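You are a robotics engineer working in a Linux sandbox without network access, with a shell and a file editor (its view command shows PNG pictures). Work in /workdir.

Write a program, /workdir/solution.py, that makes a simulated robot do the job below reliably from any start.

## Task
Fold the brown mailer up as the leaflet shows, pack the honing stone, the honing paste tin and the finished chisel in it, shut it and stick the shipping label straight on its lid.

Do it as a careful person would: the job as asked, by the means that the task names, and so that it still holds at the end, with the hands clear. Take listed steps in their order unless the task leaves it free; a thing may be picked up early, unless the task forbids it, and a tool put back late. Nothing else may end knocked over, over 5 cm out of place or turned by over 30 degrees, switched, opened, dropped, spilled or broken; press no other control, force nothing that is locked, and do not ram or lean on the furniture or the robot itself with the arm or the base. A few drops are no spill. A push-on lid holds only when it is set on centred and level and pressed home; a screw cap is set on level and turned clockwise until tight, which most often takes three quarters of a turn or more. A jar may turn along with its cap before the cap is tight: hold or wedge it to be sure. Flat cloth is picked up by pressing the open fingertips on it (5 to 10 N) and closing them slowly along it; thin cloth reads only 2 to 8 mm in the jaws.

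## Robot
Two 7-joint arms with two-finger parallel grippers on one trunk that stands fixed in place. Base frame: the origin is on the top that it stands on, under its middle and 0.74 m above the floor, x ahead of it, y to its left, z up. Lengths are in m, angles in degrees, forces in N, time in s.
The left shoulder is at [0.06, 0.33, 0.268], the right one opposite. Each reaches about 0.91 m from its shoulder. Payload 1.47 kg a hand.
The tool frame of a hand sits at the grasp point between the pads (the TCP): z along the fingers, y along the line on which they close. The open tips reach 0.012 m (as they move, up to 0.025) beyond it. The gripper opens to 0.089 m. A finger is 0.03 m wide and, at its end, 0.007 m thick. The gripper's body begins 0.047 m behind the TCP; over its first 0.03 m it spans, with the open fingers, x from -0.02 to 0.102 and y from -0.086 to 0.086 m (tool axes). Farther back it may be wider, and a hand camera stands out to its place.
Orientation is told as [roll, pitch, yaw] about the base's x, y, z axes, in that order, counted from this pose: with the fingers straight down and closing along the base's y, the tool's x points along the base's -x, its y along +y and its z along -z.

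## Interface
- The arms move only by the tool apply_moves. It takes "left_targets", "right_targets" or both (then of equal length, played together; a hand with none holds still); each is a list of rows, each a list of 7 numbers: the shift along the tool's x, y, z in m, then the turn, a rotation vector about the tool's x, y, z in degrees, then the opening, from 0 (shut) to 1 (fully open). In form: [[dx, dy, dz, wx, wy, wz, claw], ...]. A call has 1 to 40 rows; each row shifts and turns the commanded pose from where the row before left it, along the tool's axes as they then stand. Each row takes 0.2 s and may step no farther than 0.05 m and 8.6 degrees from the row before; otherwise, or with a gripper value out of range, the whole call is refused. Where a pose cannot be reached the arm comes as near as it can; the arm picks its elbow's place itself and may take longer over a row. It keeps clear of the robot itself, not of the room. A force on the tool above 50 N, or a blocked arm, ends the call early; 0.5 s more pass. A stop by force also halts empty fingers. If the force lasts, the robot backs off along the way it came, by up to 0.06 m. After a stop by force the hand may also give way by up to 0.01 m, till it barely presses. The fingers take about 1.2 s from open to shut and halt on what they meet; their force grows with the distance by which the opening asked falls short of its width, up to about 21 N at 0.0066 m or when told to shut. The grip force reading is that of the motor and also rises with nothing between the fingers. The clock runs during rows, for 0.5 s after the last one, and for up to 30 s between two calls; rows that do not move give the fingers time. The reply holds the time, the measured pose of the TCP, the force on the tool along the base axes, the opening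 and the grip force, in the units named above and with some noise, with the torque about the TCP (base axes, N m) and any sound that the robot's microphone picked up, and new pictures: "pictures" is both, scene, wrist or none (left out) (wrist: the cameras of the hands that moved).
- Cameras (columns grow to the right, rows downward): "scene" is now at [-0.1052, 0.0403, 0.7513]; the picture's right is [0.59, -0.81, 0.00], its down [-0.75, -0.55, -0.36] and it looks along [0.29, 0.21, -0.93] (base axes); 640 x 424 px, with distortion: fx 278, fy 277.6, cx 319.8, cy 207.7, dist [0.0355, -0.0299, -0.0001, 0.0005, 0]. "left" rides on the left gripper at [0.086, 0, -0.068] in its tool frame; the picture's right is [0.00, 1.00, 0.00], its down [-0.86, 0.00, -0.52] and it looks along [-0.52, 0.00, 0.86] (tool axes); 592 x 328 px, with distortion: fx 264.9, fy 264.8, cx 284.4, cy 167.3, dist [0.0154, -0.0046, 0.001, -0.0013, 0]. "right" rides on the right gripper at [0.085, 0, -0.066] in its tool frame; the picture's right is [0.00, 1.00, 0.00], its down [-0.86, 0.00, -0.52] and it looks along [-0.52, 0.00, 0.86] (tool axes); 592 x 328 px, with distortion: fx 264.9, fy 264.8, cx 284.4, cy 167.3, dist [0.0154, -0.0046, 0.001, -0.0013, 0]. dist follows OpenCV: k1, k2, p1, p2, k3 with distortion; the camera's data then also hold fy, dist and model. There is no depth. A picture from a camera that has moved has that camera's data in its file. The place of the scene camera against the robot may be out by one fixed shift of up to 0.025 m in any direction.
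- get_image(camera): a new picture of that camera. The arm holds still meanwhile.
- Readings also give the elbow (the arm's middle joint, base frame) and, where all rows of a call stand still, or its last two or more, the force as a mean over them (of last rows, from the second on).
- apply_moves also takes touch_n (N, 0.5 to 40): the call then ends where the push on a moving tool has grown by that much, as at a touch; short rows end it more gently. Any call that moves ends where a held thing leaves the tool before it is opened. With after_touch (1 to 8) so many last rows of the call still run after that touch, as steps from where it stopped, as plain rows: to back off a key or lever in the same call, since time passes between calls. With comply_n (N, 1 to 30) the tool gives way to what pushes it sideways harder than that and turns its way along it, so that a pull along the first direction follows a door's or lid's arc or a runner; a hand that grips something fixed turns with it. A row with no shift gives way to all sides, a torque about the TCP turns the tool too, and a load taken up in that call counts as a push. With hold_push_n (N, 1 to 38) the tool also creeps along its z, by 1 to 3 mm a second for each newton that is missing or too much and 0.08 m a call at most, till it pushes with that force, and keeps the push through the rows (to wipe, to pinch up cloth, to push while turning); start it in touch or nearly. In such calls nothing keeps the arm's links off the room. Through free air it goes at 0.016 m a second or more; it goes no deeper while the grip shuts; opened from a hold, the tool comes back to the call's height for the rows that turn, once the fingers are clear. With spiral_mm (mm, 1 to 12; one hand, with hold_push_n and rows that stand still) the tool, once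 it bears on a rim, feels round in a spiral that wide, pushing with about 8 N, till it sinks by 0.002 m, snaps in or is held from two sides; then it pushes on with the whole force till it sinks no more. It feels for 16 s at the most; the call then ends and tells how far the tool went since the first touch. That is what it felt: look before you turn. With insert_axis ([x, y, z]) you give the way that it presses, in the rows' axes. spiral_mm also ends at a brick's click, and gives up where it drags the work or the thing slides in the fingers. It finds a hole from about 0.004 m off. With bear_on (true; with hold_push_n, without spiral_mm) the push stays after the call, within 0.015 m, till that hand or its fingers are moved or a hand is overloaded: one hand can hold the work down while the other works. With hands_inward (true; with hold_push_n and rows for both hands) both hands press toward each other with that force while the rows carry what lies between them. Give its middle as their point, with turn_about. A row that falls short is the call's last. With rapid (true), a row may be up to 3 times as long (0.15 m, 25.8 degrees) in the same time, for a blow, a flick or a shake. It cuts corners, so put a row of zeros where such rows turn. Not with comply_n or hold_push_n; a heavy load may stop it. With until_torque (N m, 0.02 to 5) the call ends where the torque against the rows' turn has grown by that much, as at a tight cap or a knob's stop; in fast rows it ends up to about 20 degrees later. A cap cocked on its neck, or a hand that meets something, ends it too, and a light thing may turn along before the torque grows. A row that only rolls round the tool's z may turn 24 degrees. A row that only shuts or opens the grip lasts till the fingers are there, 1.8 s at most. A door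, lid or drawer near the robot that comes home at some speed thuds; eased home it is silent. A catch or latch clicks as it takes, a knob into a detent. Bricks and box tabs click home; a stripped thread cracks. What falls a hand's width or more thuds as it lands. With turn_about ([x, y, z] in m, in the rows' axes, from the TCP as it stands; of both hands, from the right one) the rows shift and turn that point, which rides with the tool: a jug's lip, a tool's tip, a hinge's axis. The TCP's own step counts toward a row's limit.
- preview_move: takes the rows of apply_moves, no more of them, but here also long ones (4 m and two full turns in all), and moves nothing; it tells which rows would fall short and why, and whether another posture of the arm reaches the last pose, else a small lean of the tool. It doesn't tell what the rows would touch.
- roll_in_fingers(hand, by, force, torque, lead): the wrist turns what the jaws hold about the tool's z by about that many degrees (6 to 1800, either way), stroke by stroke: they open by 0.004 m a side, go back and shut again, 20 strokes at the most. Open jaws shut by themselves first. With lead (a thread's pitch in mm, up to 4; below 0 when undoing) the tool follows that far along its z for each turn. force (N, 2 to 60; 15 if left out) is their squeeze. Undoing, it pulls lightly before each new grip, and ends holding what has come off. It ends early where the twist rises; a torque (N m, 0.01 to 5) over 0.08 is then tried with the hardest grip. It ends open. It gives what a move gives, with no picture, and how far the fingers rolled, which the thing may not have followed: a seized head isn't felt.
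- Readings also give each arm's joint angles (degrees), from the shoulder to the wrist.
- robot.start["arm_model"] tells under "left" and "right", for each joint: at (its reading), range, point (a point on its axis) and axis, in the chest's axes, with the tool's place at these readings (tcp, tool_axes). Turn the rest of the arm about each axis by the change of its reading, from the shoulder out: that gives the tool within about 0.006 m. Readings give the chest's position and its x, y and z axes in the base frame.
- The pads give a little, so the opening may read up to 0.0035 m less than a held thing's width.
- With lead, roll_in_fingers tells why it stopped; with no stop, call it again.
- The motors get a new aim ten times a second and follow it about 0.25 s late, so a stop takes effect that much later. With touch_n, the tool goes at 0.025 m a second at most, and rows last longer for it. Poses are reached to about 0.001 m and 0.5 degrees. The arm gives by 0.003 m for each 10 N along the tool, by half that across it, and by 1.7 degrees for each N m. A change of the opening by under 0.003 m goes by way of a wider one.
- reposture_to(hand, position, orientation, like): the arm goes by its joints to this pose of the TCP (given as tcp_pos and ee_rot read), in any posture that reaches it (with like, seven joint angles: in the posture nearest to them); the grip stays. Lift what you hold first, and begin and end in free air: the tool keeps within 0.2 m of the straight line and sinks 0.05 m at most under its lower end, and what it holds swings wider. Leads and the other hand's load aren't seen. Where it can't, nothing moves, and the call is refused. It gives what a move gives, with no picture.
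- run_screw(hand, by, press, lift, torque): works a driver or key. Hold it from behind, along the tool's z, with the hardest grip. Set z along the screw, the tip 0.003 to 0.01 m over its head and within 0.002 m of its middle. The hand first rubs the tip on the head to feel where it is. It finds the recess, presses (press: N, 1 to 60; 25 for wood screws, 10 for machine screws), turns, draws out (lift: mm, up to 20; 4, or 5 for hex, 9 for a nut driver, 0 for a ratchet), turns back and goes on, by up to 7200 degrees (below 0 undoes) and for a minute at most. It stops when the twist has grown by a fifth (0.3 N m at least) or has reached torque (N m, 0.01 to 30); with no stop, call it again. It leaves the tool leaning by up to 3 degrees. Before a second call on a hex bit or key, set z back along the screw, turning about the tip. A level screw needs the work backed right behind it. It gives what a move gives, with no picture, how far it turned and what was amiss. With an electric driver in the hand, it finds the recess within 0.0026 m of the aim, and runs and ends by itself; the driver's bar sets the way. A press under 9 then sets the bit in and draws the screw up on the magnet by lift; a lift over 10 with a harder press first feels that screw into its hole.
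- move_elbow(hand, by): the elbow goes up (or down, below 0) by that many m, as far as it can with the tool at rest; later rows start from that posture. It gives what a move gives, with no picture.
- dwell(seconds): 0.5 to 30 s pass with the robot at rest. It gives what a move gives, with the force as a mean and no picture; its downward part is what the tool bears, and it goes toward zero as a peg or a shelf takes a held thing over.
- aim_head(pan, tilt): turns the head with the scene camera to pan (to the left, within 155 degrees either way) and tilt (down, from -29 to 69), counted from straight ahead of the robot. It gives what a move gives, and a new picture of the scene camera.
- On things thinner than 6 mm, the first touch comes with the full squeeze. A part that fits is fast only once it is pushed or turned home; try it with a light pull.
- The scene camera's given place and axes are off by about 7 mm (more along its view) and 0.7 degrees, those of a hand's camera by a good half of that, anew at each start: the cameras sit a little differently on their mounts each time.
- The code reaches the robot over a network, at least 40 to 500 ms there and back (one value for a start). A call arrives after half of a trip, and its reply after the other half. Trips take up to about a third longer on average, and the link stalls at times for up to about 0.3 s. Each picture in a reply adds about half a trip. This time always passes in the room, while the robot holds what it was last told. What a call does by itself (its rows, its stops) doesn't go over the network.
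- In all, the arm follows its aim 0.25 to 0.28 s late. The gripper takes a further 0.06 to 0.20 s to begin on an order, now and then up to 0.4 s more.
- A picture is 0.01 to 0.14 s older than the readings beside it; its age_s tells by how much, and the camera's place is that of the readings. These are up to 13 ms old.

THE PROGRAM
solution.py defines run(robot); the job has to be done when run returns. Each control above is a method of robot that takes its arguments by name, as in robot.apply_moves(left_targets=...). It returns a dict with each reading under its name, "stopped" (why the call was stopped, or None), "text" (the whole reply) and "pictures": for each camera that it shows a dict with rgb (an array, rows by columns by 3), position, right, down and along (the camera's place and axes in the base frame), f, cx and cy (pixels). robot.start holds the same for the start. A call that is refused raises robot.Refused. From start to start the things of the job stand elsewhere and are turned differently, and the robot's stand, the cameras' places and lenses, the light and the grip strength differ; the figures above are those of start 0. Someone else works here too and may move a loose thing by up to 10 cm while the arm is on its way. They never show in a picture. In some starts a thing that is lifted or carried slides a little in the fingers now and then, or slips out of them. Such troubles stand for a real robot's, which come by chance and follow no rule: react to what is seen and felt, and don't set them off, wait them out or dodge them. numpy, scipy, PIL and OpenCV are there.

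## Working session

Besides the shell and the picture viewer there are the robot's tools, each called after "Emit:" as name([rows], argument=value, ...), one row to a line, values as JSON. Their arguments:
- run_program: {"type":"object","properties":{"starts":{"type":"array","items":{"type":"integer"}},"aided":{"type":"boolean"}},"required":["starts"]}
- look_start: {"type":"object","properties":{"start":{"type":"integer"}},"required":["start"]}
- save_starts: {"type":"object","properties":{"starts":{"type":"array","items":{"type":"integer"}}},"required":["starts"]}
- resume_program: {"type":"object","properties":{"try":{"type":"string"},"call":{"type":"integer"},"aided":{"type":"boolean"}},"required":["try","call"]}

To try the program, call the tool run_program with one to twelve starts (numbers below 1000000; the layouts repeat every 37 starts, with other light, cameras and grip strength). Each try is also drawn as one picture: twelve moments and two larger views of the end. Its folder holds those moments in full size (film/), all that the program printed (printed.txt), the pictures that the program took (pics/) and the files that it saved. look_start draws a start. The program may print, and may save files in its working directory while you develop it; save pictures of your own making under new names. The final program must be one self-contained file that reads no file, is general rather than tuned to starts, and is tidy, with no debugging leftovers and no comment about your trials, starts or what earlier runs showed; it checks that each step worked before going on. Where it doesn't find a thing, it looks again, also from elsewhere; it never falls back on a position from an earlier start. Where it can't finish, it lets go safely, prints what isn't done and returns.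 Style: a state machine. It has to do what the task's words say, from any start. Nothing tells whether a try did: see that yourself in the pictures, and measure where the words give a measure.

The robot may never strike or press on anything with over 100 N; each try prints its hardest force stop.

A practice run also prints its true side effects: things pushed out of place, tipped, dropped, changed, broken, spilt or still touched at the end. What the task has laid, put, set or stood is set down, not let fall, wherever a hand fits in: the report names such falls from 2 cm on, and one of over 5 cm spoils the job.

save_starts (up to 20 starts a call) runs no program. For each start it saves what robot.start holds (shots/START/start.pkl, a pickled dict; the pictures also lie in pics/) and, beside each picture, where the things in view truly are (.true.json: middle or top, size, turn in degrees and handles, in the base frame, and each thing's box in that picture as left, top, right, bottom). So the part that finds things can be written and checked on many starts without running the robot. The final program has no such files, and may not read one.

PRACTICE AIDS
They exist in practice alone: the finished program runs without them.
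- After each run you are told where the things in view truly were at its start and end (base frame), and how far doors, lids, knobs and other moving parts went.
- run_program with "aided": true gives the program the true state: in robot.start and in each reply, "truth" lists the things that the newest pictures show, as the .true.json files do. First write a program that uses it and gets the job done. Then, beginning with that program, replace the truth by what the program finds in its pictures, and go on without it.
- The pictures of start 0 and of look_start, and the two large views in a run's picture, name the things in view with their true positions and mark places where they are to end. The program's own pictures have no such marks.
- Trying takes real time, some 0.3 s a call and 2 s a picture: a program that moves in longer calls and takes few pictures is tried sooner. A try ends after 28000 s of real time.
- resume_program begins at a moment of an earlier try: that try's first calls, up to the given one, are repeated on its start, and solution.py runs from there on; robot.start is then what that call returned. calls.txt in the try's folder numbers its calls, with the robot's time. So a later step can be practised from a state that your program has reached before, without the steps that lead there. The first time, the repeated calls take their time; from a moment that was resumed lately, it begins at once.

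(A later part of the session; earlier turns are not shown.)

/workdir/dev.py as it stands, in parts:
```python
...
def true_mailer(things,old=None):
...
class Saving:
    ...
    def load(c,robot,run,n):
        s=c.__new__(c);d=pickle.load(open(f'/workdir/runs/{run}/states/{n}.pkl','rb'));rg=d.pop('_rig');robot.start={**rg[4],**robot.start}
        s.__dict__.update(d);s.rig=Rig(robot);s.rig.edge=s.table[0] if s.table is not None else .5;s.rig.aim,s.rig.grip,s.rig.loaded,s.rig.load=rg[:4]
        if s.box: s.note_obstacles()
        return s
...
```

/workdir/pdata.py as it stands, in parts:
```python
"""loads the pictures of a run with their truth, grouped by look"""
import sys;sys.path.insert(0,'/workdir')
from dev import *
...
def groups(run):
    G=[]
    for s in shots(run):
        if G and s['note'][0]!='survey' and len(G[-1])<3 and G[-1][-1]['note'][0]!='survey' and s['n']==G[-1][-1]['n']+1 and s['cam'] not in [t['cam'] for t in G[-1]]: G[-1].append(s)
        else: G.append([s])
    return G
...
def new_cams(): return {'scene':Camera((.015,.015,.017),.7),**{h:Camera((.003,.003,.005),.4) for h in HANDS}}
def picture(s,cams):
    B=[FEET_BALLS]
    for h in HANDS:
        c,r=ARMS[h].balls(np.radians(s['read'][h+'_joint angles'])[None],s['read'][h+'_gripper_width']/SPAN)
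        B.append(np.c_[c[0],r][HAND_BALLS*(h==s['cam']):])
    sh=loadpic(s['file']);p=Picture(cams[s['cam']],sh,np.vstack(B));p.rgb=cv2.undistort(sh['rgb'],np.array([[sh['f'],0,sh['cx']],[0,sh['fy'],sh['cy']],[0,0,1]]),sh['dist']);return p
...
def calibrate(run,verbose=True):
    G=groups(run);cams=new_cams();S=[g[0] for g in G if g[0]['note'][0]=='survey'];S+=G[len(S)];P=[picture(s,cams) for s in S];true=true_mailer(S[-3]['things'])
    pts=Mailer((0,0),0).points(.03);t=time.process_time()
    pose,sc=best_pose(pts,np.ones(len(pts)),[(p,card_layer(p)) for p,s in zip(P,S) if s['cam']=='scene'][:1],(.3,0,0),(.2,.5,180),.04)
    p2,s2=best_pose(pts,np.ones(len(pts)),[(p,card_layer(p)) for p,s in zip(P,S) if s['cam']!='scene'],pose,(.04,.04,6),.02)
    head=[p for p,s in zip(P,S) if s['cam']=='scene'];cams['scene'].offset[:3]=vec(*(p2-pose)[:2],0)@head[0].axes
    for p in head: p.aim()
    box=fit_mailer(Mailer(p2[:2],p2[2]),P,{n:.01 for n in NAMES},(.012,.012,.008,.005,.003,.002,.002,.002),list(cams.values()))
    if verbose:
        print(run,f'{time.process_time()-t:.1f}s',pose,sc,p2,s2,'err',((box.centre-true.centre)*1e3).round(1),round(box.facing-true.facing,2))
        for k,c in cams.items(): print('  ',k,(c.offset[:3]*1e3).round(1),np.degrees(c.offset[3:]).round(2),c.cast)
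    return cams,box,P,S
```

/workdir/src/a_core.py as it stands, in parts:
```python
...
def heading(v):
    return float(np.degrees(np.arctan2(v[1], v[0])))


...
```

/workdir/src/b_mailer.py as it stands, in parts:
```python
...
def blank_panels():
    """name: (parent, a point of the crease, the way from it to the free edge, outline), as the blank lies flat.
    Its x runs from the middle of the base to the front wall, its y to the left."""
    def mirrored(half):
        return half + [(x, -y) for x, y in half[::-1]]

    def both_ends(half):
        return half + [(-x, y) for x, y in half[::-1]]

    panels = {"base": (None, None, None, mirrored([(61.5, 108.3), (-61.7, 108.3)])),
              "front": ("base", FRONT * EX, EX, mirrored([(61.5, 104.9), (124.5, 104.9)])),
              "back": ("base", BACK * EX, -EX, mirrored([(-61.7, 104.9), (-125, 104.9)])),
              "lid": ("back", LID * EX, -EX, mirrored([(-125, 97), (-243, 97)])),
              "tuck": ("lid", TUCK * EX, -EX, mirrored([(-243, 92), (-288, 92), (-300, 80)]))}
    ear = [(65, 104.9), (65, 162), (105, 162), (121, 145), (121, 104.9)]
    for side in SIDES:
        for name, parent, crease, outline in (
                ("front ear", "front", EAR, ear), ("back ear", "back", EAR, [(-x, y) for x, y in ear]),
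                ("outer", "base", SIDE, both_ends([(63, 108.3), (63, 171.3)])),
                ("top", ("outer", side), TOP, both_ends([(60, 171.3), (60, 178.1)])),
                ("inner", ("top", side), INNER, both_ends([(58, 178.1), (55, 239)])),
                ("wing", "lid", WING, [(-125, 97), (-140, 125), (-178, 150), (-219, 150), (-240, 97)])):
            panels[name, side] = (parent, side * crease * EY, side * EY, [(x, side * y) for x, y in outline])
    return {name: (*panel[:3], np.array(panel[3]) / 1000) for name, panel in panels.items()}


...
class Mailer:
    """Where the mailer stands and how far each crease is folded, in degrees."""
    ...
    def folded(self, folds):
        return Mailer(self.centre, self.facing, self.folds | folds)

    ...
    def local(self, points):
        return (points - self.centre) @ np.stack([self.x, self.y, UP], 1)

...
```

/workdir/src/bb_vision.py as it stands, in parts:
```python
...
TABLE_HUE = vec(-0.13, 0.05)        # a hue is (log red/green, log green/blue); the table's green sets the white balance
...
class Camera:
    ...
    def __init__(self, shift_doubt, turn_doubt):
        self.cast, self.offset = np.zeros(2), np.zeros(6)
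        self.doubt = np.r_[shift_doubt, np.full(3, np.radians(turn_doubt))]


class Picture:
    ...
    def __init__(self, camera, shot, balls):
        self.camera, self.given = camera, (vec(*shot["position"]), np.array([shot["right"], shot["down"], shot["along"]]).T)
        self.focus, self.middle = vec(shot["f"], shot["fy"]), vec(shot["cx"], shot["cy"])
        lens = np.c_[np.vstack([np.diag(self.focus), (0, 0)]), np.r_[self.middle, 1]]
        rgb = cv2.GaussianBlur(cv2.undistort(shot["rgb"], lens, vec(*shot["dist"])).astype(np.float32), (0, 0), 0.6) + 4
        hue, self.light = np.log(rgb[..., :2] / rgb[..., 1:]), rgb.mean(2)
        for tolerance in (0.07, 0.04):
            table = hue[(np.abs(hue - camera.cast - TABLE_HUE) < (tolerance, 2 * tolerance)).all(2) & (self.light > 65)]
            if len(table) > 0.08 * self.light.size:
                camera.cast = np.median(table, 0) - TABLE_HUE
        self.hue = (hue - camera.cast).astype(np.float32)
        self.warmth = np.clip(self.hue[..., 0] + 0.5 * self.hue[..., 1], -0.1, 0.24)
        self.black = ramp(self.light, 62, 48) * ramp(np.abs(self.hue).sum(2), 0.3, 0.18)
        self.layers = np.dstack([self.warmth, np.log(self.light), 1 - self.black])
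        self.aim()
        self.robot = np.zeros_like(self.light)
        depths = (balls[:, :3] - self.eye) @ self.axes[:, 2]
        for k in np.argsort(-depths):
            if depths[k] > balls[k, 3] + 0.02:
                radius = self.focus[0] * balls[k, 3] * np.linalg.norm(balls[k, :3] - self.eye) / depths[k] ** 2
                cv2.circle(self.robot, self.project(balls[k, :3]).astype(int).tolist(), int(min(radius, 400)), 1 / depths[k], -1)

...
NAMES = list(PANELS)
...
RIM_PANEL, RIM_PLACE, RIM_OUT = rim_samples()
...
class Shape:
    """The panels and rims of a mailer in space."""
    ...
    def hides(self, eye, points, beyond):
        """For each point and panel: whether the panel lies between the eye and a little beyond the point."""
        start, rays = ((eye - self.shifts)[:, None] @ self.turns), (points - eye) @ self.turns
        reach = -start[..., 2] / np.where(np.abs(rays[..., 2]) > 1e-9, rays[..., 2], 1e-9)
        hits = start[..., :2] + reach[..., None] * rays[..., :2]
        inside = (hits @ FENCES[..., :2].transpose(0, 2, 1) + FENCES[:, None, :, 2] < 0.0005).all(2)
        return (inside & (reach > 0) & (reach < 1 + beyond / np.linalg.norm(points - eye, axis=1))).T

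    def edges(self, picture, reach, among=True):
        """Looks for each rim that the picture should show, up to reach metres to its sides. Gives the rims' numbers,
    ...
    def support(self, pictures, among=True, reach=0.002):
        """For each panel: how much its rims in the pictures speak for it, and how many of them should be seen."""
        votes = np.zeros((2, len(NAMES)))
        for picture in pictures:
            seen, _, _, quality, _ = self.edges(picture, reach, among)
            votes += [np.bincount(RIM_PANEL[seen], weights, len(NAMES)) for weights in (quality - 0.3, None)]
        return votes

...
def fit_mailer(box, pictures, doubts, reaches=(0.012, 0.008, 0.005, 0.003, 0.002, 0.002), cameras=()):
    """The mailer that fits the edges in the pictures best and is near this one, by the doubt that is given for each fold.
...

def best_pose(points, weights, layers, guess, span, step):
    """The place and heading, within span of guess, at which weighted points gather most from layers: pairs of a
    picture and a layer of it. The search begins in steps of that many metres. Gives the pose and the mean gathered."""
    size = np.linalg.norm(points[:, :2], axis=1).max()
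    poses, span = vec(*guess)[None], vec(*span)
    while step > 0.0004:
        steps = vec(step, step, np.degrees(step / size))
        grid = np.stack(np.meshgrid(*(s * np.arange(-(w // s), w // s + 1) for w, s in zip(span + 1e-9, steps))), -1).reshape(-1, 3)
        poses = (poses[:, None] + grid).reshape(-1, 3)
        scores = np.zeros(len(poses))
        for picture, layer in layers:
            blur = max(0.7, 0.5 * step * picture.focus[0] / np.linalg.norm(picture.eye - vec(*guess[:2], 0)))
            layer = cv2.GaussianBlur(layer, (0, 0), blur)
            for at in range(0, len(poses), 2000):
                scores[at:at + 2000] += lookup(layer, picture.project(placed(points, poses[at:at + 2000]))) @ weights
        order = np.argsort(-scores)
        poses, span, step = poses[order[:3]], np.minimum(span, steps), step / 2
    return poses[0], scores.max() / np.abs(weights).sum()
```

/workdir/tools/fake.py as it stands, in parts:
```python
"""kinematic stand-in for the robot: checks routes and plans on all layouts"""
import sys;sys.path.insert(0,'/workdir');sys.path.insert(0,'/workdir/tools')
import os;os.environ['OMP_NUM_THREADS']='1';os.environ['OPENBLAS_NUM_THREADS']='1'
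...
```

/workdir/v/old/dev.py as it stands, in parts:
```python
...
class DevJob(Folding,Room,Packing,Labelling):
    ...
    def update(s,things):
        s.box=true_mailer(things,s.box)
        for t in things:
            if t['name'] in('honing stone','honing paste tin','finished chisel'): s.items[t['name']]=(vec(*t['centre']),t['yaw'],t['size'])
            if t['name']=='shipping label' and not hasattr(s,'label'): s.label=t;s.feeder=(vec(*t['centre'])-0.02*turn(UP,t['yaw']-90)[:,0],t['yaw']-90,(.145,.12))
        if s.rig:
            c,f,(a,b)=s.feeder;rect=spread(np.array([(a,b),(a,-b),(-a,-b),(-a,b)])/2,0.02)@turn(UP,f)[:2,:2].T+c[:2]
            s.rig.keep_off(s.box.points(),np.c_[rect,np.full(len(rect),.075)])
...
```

View /tmp/o.png

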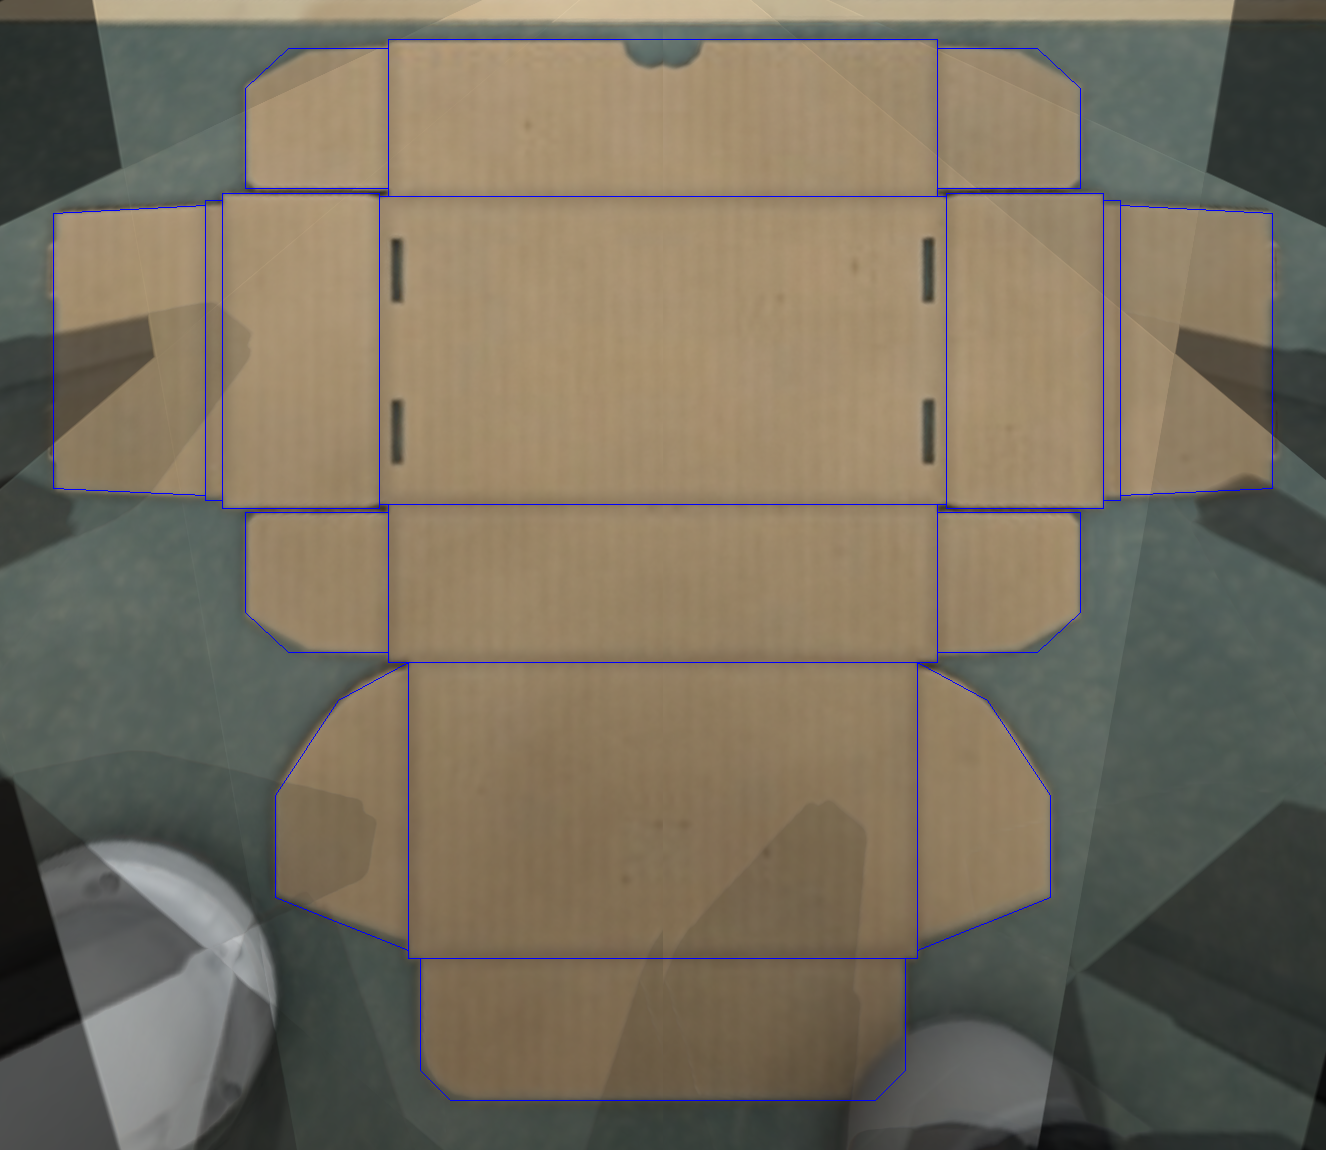

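```bash
cd /workdir; python3 - <<'EOF'
import sys;sys.path.insert(0,'/workdir/tools')
from sub import sub
sub('src/bb_vision.py','''        order = np.argsort(-scores)
        poses, span, step = poses[order[:3]], np.minimum(span, steps), step / 2
''','''        kept = np.argsort(-scores)[:max(2, len(poses) // 100)]
        poses, span, step = poses[kept], np.minimum(span, steps / 2), step / 2
''')
sub('src/bb_vision.py','''def best_pose(''','''def template(box, eye):
    """For best_pose: points on the card of a mailer at the origin, and counter-points just round it as seen from eye."""
    shape, points = Shape(box), box.points(0.03)
    around = np.vstack([shape.rims + 0.012 * way for way in (shape.outs, shape.normals, -shape.normals)])
    around = around[(around[:, 2] > 0) & ~np.any([shape.hides(eye, around + shift, 9).any(1) for shift in 0.005 * np.r_[np.eye(3), -np.eye(3)]], 0)]
    around = around[::len(around) // 120 + 1]
    return box.local(np.vstack([points, around])), np.r_[np.full(len(points), 1 / len(points)), np.full(len(around), -0.7 / len(around))]


def best_pose(''')
sub('pdata.py','''    pts=Mailer((0,0),0).points(.03);t=time.process_time()
    pose,sc=best_pose(pts,np.ones(len(pts)),''','''    t=time.process_time();pts,W=template(Mailer((0,0),0),UP)
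    pose,sc=best_pose(pts,W,''')
sub('pdata.py','best_pose(pts,np.ones(len(pts)),','best_pose(pts,W,')
EOF
cat > /tmp/res.py <<'EOF'
import sys;sys.path.insert(0,'/workdir')
from pdata import *
R={}
for r in (33,8,19,5):
    cams,box,P,S=calibrate(f'067_start{r}');sh=Shape(box)
    for p,s in zip(P,S):
        seen,ac,off,q,_=sh.edges(p,.003)
        for k,o,qq,a in zip(seen,off,q,ac):
            if qq>.6:
                n=NAMES[RIM_PANEL[k]];n=n if isinstance(n,str) else n[0];out=RIM_OUT[k]*(1,np.sign(RIM_PLACE[k][1]),1)
                R.setdefault((n,round(heading(out))),[]).append((o/(a@sh.outs[k]),s['cam']=='scene',sh.outs[k]@(p.eye-sh.rims[k])>0))
for k,v in sorted(R.items()):
    v=np.array(v)
    if len(v)>40: print(k,len(v),*[f'{np.median(v[m,0])*1e3:5.1f}' if m.any() else '  -' for m in ((v[:,1]==0)&(v[:,2]==0),(v[:,1]==0)&(v[:,2]==1),v[:,1]==1)])
EOF
python3 /tmp/res.py
```

```text
067_start33 5.1s [ 0.3175  0.1019 -0.223 ] 0.8291551216884471 [ 0.3188  0.1169 -0.223 ] 7.112306938572538 err [-0.   0.8  0. ] 0.05
   scene [-12.6  12.8  20. ] [ 1.16 -0.27 -0.04] [0.0312 0.0093]
   left [-0.8  1.5  7.8] [ 0.08 -0.13  0.07] [0.0122 0.0099]
   right [3.9 2.5 3.8] [0.31 0.33 0.21] [0.0342 0.0228]
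067_start8 5.4s [ 0.2206  0.1731 27.7671] 0.7150841270342082 [ 0.23    0.175  29.1053] 6.313997635213872 err [0.4 0.6 0. ] -0.15
   scene [ 3.5 -0.3 27.7] [ 0.73 -0.3  -0.2 ] [ 0.0082 -0.0289]
   left [-1.1  0.1 -3.6] [-0.44  0.02 -0.12] [ 0.0127 -0.0396]
   right [ 1.1 -4.2  4.2] [-0.11  0.26  0.36] [-0.0184 -0.0422]
067_start19 5.1s [ 0.2669 -0.2519 -3.0109] 0.5017479400525019 [ 0.2819 -0.2481 -2.7879] 5.736690009258356 err [-0.2  0.5  0. ] -0.01
   scene [ 1.  -7.7 15.8] [ 0.53  0.06 -0.  ] [0. 0.]
   left [4.5 4.4 4.4] [ 0.02  0.06 -0.03] [0.0612 0.0378]
   right [1.1 1.1 3.7] [-0.18 -0.25  0.24] [0.0664 0.0599]
067_start5 5.5s [ 0.2125 -0.1694 20.7417] 0.7849155778605852 [ 0.225  -0.16   20.1841] 7.138847715322592 err [0.6 0.8 0. ] -0.01
   scene [-3.  -6.9 11.7] [ 0.61 -0.21  0.54] [0.0503 0.0186]
   left [3.5 0.3 4.7] [-0.08  0.28 -0.01] [0.0398 0.0148]
   right [-3.4  4.1  8.5] [-0.03  0.15 -0.01] [ 0.0016 -0.0061]
('back ear', -180) 413   0.0   0.5   0.0
('back ear', 90) 396   0.0   0.4   0.0
('back ear', 137) 256  -1.0  -0.7  -0.6
('front', 0) 748   0.0   0.0   0.0
('front ear', 0) 279   0.0   0.0   0.0
('front ear', 43) 153  -1.8  -1.1  -1.5
('front ear', 90) 276   0.0   0.6   0.0
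('inner', 3) 422   0.9   0.5   0.7
('inner', 90) 800   0.0   1.5   0.0
('inner', 177) 490   1.0   1.0   1.3
('outer', -180) 81   0.0   0.0   0.0
('outer', 0) 54   0.0  -0.4  -0.7
('top', -180) 73  -0.5  -0.2   0.0
('top', 0) 59  -0.9  -0.5   0.0
('tuck', -180) 301   0.8   -   0.6
('tuck', 90) 271   0.6   0.5   0.6
('tuck', 135) 69  -0.9   -  -1.1
('tuck', 180) 172   0.9   -   0.6
('wing', 28) 232   0.9   0.8   0.6
('wing', 57) 465   1.3   1.3   0.6
('wing', 90) 292   0.8   1.0   0.0
('wing', 158) 386  -0.9   -  -0.6
```

```bash
cd /workdir; python3 - <<'EOF'
import sys;sys.path.insert(0,'/workdir/tools')
from sub import sub
sub('src/b_mailer.py','(105, 162), (121, 145), (121, 104.9)]','(103.5, 162), (121, 143.5), (121, 104.9)]')
sub('src/b_mailer.py','[(58, 178.1), (55, 239)]','[(58.6, 178.1), (55.6, 239)]')
sub('src/b_mailer.py','(-140, 125), (-178, 150), (-219, 150), (-240, 97)]','(-139.5, 125.5), (-177, 150.5), (-218, 150.5), (-239, 97)]')
sub('src/b_mailer.py','(-288, 92), (-300, 80)]','(-287, 92), (-300.4, 79)]')
sub('src/bb_vision.py','''        for tolerance in (0.07, 0.04):
            table = hue[(np.abs(hue - camera.cast - TABLE_HUE) < (tolerance, 2 * tolerance)).all(2) & (self.light > 65)]
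            if len(table) > 0.08 * self.light.size:
                camera.cast = np.median(table, 0) - TABLE_HUE
''','''        lit = hue[self.light > 60][::7]
        if camera.cast is None:
            camera.cast = np.median(lit[np.argsort(lit @ (1, -0.5))[:len(lit) // 12]], 0) - TABLE_HUE
        for _ in range(2):
            table = lit[(np.abs(lit - camera.cast - TABLE_HUE) < (0.045, 0.06)).all(1)]
            if len(table) > 1500:
                camera.cast = np.median(table, 0) - TABLE_HUE
''')
sub('src/bb_vision.py','self.cast, self.offset = np.zeros(2), np.zeros(6)','self.cast, self.offset = None, np.zeros(6)')
EOF
cat >> pdata.py <<'EOF'
def cams_of(run):
    run={'068_start33':'067_start33'}.get(run,run);f=f'/tmp/cams_{run}.pkl'
    if not os.path.exists(f): pickle.dump({k:c.__dict__ for k,c in calibrate(run)[0].items()},open(f,'wb'))
    cams=new_cams()
    for k,d in pickle.load(open(f,'rb')).items(): cams[k].__dict__.update(d)
    return cams
def sn(n): return n if isinstance(n,str) else ('+' if n[1]>0 else '-')+''.join(w[0] for w in n[0].split())
def diff(box,true,lim=3):
    d=true.local(box.centre)*1e3
    return f'({d[0]:4.1f},{d[1]:4.1f},{box.facing-true.facing:4.1f}) '+' '.join(f'{sn(n)}:{box.folds[n]:.0f}/{true.folds[n]:.0f}' for n in NAMES[1:] if abs(box.folds[n]-true.folds[n])>lim)
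def looks(run):
    for i,g in enumerate(groups(run)):
        if g[0]['note'][0]=='look':
            _,c,f,folds,exp,busy=g[0]['note'];old=Mailer(c,f,folds);true=old.folded(exp or {})
            for s in g: true=true_mailer(s['things'],true)
            yield i,g,old,exp or {},true
EOF
cat > /tmp/ev.py <<'EOF'
import sys;sys.path.insert(0,'/workdir')
from pdata import *
rng=np.random.default_rng(0)
for run in sys.argv[1:]:
    cams=cams_of(run)
    for i,g,old,exp,true in looks(run):
        t=time.process_time();P=[picture(s,cams) for s in g];t1=time.process_time()
        guess=old.folded(exp);box=fit_mailer(guess,P,{n:8 if n in exp else 3 for n in NAMES});v=Shape(box).support(P)
        print(i,g[0]['n'],f'{t1-t:.1f}+{time.process_time()-t1:.1f}s sup {v[0].sum()/max(1,v[1].sum()):.2f}/{v[1].sum():.0f}',diff(box,true),'|',' '.join(f'{sn(n)}={a/b:.1f}' for n,a,b in zip(NAMES,*v) if b>4 and a/b<.1))
EOF
rm -f /tmp/cams_*; python3 /tmp/ev.py 067_start33 068_start33
```

```text
067_start33 5.4s [ 0.3175  0.1019 -0.1115] 0.8283584536343187 [ 0.3187  0.1169 -0.2229] 7.118984727415315 err [-0.1  0.8  0. ] 0.04
   scene [-11.2  11.   19.6] [ 1.03 -0.36 -0.03] [0.0329 0.0127]
   left [-0.7  1.2  7.8] [ 0.04 -0.15  0.07] [0.0125 0.0111]
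   right [4.1 2.2 3.8] [0.29 0.3  0.22] [0.0347 0.023 ]
9 25 0.2+0.2s sup 0.59/629 (-0.1, 0.7, 0.0)  | lid=0.0
10 33 0.2+0.2s sup 0.58/356 (-0.1, 1.1, 0.1)  | lid=-0.3
11 45 0.2+0.2s sup 0.36/301 (-0.0, 0.8,-0.1)  | base=-0.1 front=0.0 +o=-0.0 -o=-0.0
12 58 0.2+0.2s sup 0.43/560 ( 0.2, 0.7,-0.1)  | base=-0.0 back=-0.2 lid=-0.1
13 62 0.2+0.1s sup 0.44/556 ( 0.4, 0.8,-0.1)  | base=-0.0 back=-0.2 lid=0.0 +t=0.0
14 73 0.2+0.2s sup 0.44/457 ( 0.7, 0.7,-0.2) lid:9/3 | base=0.1 +o=0.1 +t=0.1
15 78 0.3+0.2s sup 0.47/479 ( 0.4, 0.4,-0.2) lid:7/3 | 
16 82 0.3+0.3s sup 0.47/598 ( 0.2, 0.6, 0.0)  | 
17 90 0.3+0.2s sup 0.30/637 (-0.1, 0.8, 0.1)  | base=-0.2 back=-0.2 lid=-0.1 +o=0.1 +t=0.1 -o=0.1
18 103 0.2+0.2s sup 0.37/701 ( 0.1, 0.9,-0.0)  | back=-0.2 lid=-0.1
19 106 0.2+0.2s sup 0.39/694 (-0.0, 0.9,-0.0)  | back=-0.2 lid=-0.1
20 123 0.2+0.3s sup 0.39/881 ( 1.9, 0.8,-0.2) back:66/70 | back=-0.1 lid=-0.1
21 126 0.2+0.3s sup 0.40/886 ( 1.8, 0.8,-0.2) back:67/70 | back=-0.1 lid=-0.1
22 133 0.2+0.2s sup 0.32/558 (-0.3, 1.4, 0.0) lid:16/10 tuck:4/1 +w:-3/0 -w:-4/2 | base=0.1 back=-0.1 lid=-0.0
23 137 0.2+0.2s sup 0.29/549 ( 0.5, 0.7,-0.1)  | back=-0.2 lid=-0.1 -w=0.1
24 144 0.2+0.2s sup 0.26/583 ( 0.2, 0.8,-0.1)  | base=-0.1 tuck=0.1 +w=-0.3 -t=0.0
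25 151 0.2+0.2s sup 0.32/599 ( 0.0, 1.6, 0.1) lid:7/10 | +w=-0.2
26 157 0.2+0.2s sup 0.42/846 ( 0.4, 0.8, 0.2) +w:4/0 | -t=0.1
27 164 0.2+0.2s sup 0.35/663 ( 0.7, 0.1,-0.2) +w:3/0 | back=-0.1
28 173 0.2+0.3s sup 0.23/593 ( 0.3,-0.9,-0.4) +w:6/0 -w:5/1 | base=0.1 back=0.0 lid=-0.0 tuck=0.0 -fe=0.1 -t=0.1 -w=0.1
29 180 0.3+0.3s sup 0.30/668 (-0.2,-0.3,-0.2) -w:5/1 | +w=-0.1 -w=0.0
30 187 0.3+0.4s sup 0.37/1005 ( 0.2, 0.4,-0.1)  | +w=0.1
31 195 0.3+0.3s sup 0.43/507 (-0.2, 0.6, 0.1)  | lid=-0.1
32 204 0.2+0.2s sup 0.37/478 (-0.1, 0.7, 0.2)  | lid=-0.1 +t=-0.1 +i=0.0
33 211 0.3+0.2s sup 0.42/335 (-0.5, 0.4, 0.2) +be:84/90 | lid=-0.1
34 220 0.3+0.2s sup 0.39/641 (-0.6, 1.1,-0.0) +fe:85/90 | lid=0.0
35 229 0.3+0.2s sup 0.37/663 (-0.2, 0.7,-0.1) +fe:85/90 -fe:85/90 -be:86/90 -i:13/6 | lid=-0.0 tuck=0.0
36 235 0.2+0.1s sup 0.25/360 (-0.5,-1.2,-0.2)  | lid=-0.2 tuck=0.0
37 240 0.2+0.2s sup 0.37/531 (-0.5,-1.2,-0.1) -i:109/105 | lid=-0.2 tuck=0.0
38 253 0.2+0.2s sup 0.40/703 (-0.2, 0.2,-0.2) -fe:85/90 -be:86/91 -t:84/80 -i:95/99 | lid=0.0 tuck=0.1 +i=-0.0 -i=-0.0
39 263 0.3+0.2s sup 0.41/610 (-0.3, 0.3, 0.0) -fe:85/90 -be:85/90 | lid=0.1 tuck=0.0 +fe=-0.1 +i=0.1
40 274 0.2+0.2s sup 0.41/682 (-0.3,-0.1, 0.0) -fe:85/90 -be:86/90 | tuck=0.1 +i=0.0
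41 277 0.2+0.2s sup 0.43/694 (-0.3,-0.1,-0.0) -fe:85/90 -be:86/90 | tuck=0.1 +i=0.0
42 287 0.2+0.2s sup 0.41/696 ( 0.1, 1.0,-0.1) +i:95/98 | tuck=0.1
43 297 0.3+0.2s sup 0.40/680 (-0.3, 0.0,-0.1) lid:1/-2 -fe:86/90 -be:86/90 | tuck=0.0
44 308 0.2+0.2s sup 0.40/797 (-0.0, 0.8,-0.0) -fe:85/90 -be:85/90 -w:70/87 | tuck=0.1
45 311 0.2+0.2s sup 0.39/816 (-0.1, 0.7,-0.0) -fe:85/90 -be:85/90 | tuck=0.1
46 322 0.2+0.2s sup 0.41/715 (-0.0,-0.0, 0.2) -fe:86/90 -be:86/90 | +i=0.0 -i=0.0
47 336 0.2+0.2s sup 0.44/997 ( 0.6, 0.5, 0.1) -fe:85/90 -be:85/90 | 
50 360 0.2+0.1s sup 0.41/679 ( 0.4, 0.4, 0.2)  | +i=-0.0
53 386 0.2+0.2s sup 0.45/802 (-0.4, 0.4,-0.0) -t:81/84 | 
57 424 0.2+0.2s sup 0.43/767 ( 0.5, 0.3, 0.0)  | 
58 429 0.2+0.2s sup 0.44/1030 ( 0.6, 0.9, 0.1) -fe:85/90 -be:85/90 | 
59 436 0.2+0.2s sup 0.49/684 ( 0.4, 1.0,-0.0) -fe:85/90 -be:86/90 | 
60 444 0.2+0.2s sup 0.43/286 ( 1.3,-0.2, 0.5)  | base=-0.1
61 456 0.2+0.2s sup 0.45/920 ( 0.8, 0.5,-0.1) tuck:73/53 -fe:85/90 -be:86/90 -w:82/86 | 
62 459 0.2+0.3s sup 0.51/948 ( 0.7, 0.6,-0.1) -fe:85/90 -be:86/90 -w:83/86 | 
63 465 0.3+0.2s sup 0.52/690 ( 0.8, 0.7,-0.1) -fe:86/90 -be:86/90 -w:84/87 | 
64 474 0.3+0.2s sup 0.51/267 ( 0.1, 0.3,-0.1)  | 
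65 485 0.3+0.4s sup 0.52/917 ( 0.4, 0.5, 0.0) -fe:86/90 -be:86/90 -t:87/84 -i:99/96 | 
66 488 0.3+0.4s sup 0.52/917 ( 0.5, 0.4, 0.0) -fe:86/90 -be:86/90 -t:87/84 -i:99/96 | 
67 499 0.3+0.3s sup -0.44/904 (48.3,-0.6,-14.1) front:85/90 back:91/87 lid:43/48 -be:84/90 -o:93/90 | base=-0.7 front=-1.1 back=-0.2 lid=-0.1 tuck=-0.5 +fe=-1.2 +o=-0.5 +t=-0.2 +i=-0.8 +w=-0.0 -fe=-0.5 -be=-0.0 -o=-0.2 -i=0.1 -w=-0.1
0 3 0.3+0.3s sup 0.44/1038 ( 0.7, 0.9, 0.1) -fe:85/90 -be:85/90 | 
1 10 0.3+0.3s sup 0.49/705 ( 0.6, 0.7, 0.1) -fe:85/90 -be:86/90 -w:81/86 | 
2 19 0.3+0.2s sup 0.49/290 ( 1.1,-0.3, 0.6) tuck:76/80 | base=-0.0
3 33 0.3+0.3s sup 0.56/911 ( 0.5, 0.6, 0.1) front:91/88 lid:88/96 tuck:89/84 -be:85/89 | 
5 48 0.3+0.3s sup 0.56/647 ( 0.7, 0.4,-0.0) lid:88/96 tuck:79/84 -fe:85/88 -be:85/89 | -w=-0.0
9 97 0.3+0.4s sup 0.56/901 (-0.0, 0.8, 0.0) lid:88/96 tuck:79/84 -fe:85/90 -be:86/89 | 
```

```bash
cd /workdir; ls; wc -l src/*.py dev.py pdata.py
```

```text
__pycache__
dev.py
kin.py
lib0.py
lib1.py
pdata.py
pics
runs
shots
solution.py
src
start0
state
tools
v
   144 src/a_core.py
   139 src/ab_arm.py
   280 src/ac_rig.py
   124 src/b_mailer.py
   229 src/bb_vision.py
   184 src/c_paths.py
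    91 src/d_handling.py
   240 src/e_fold.py
   165 src/f_room.py
   203 src/g_pack.py
    96 src/h_label.py
     3 src/i_seeing.py
    76 src/k_job.py
   113 dev.py
    64 pdata.py
  2151 total
```

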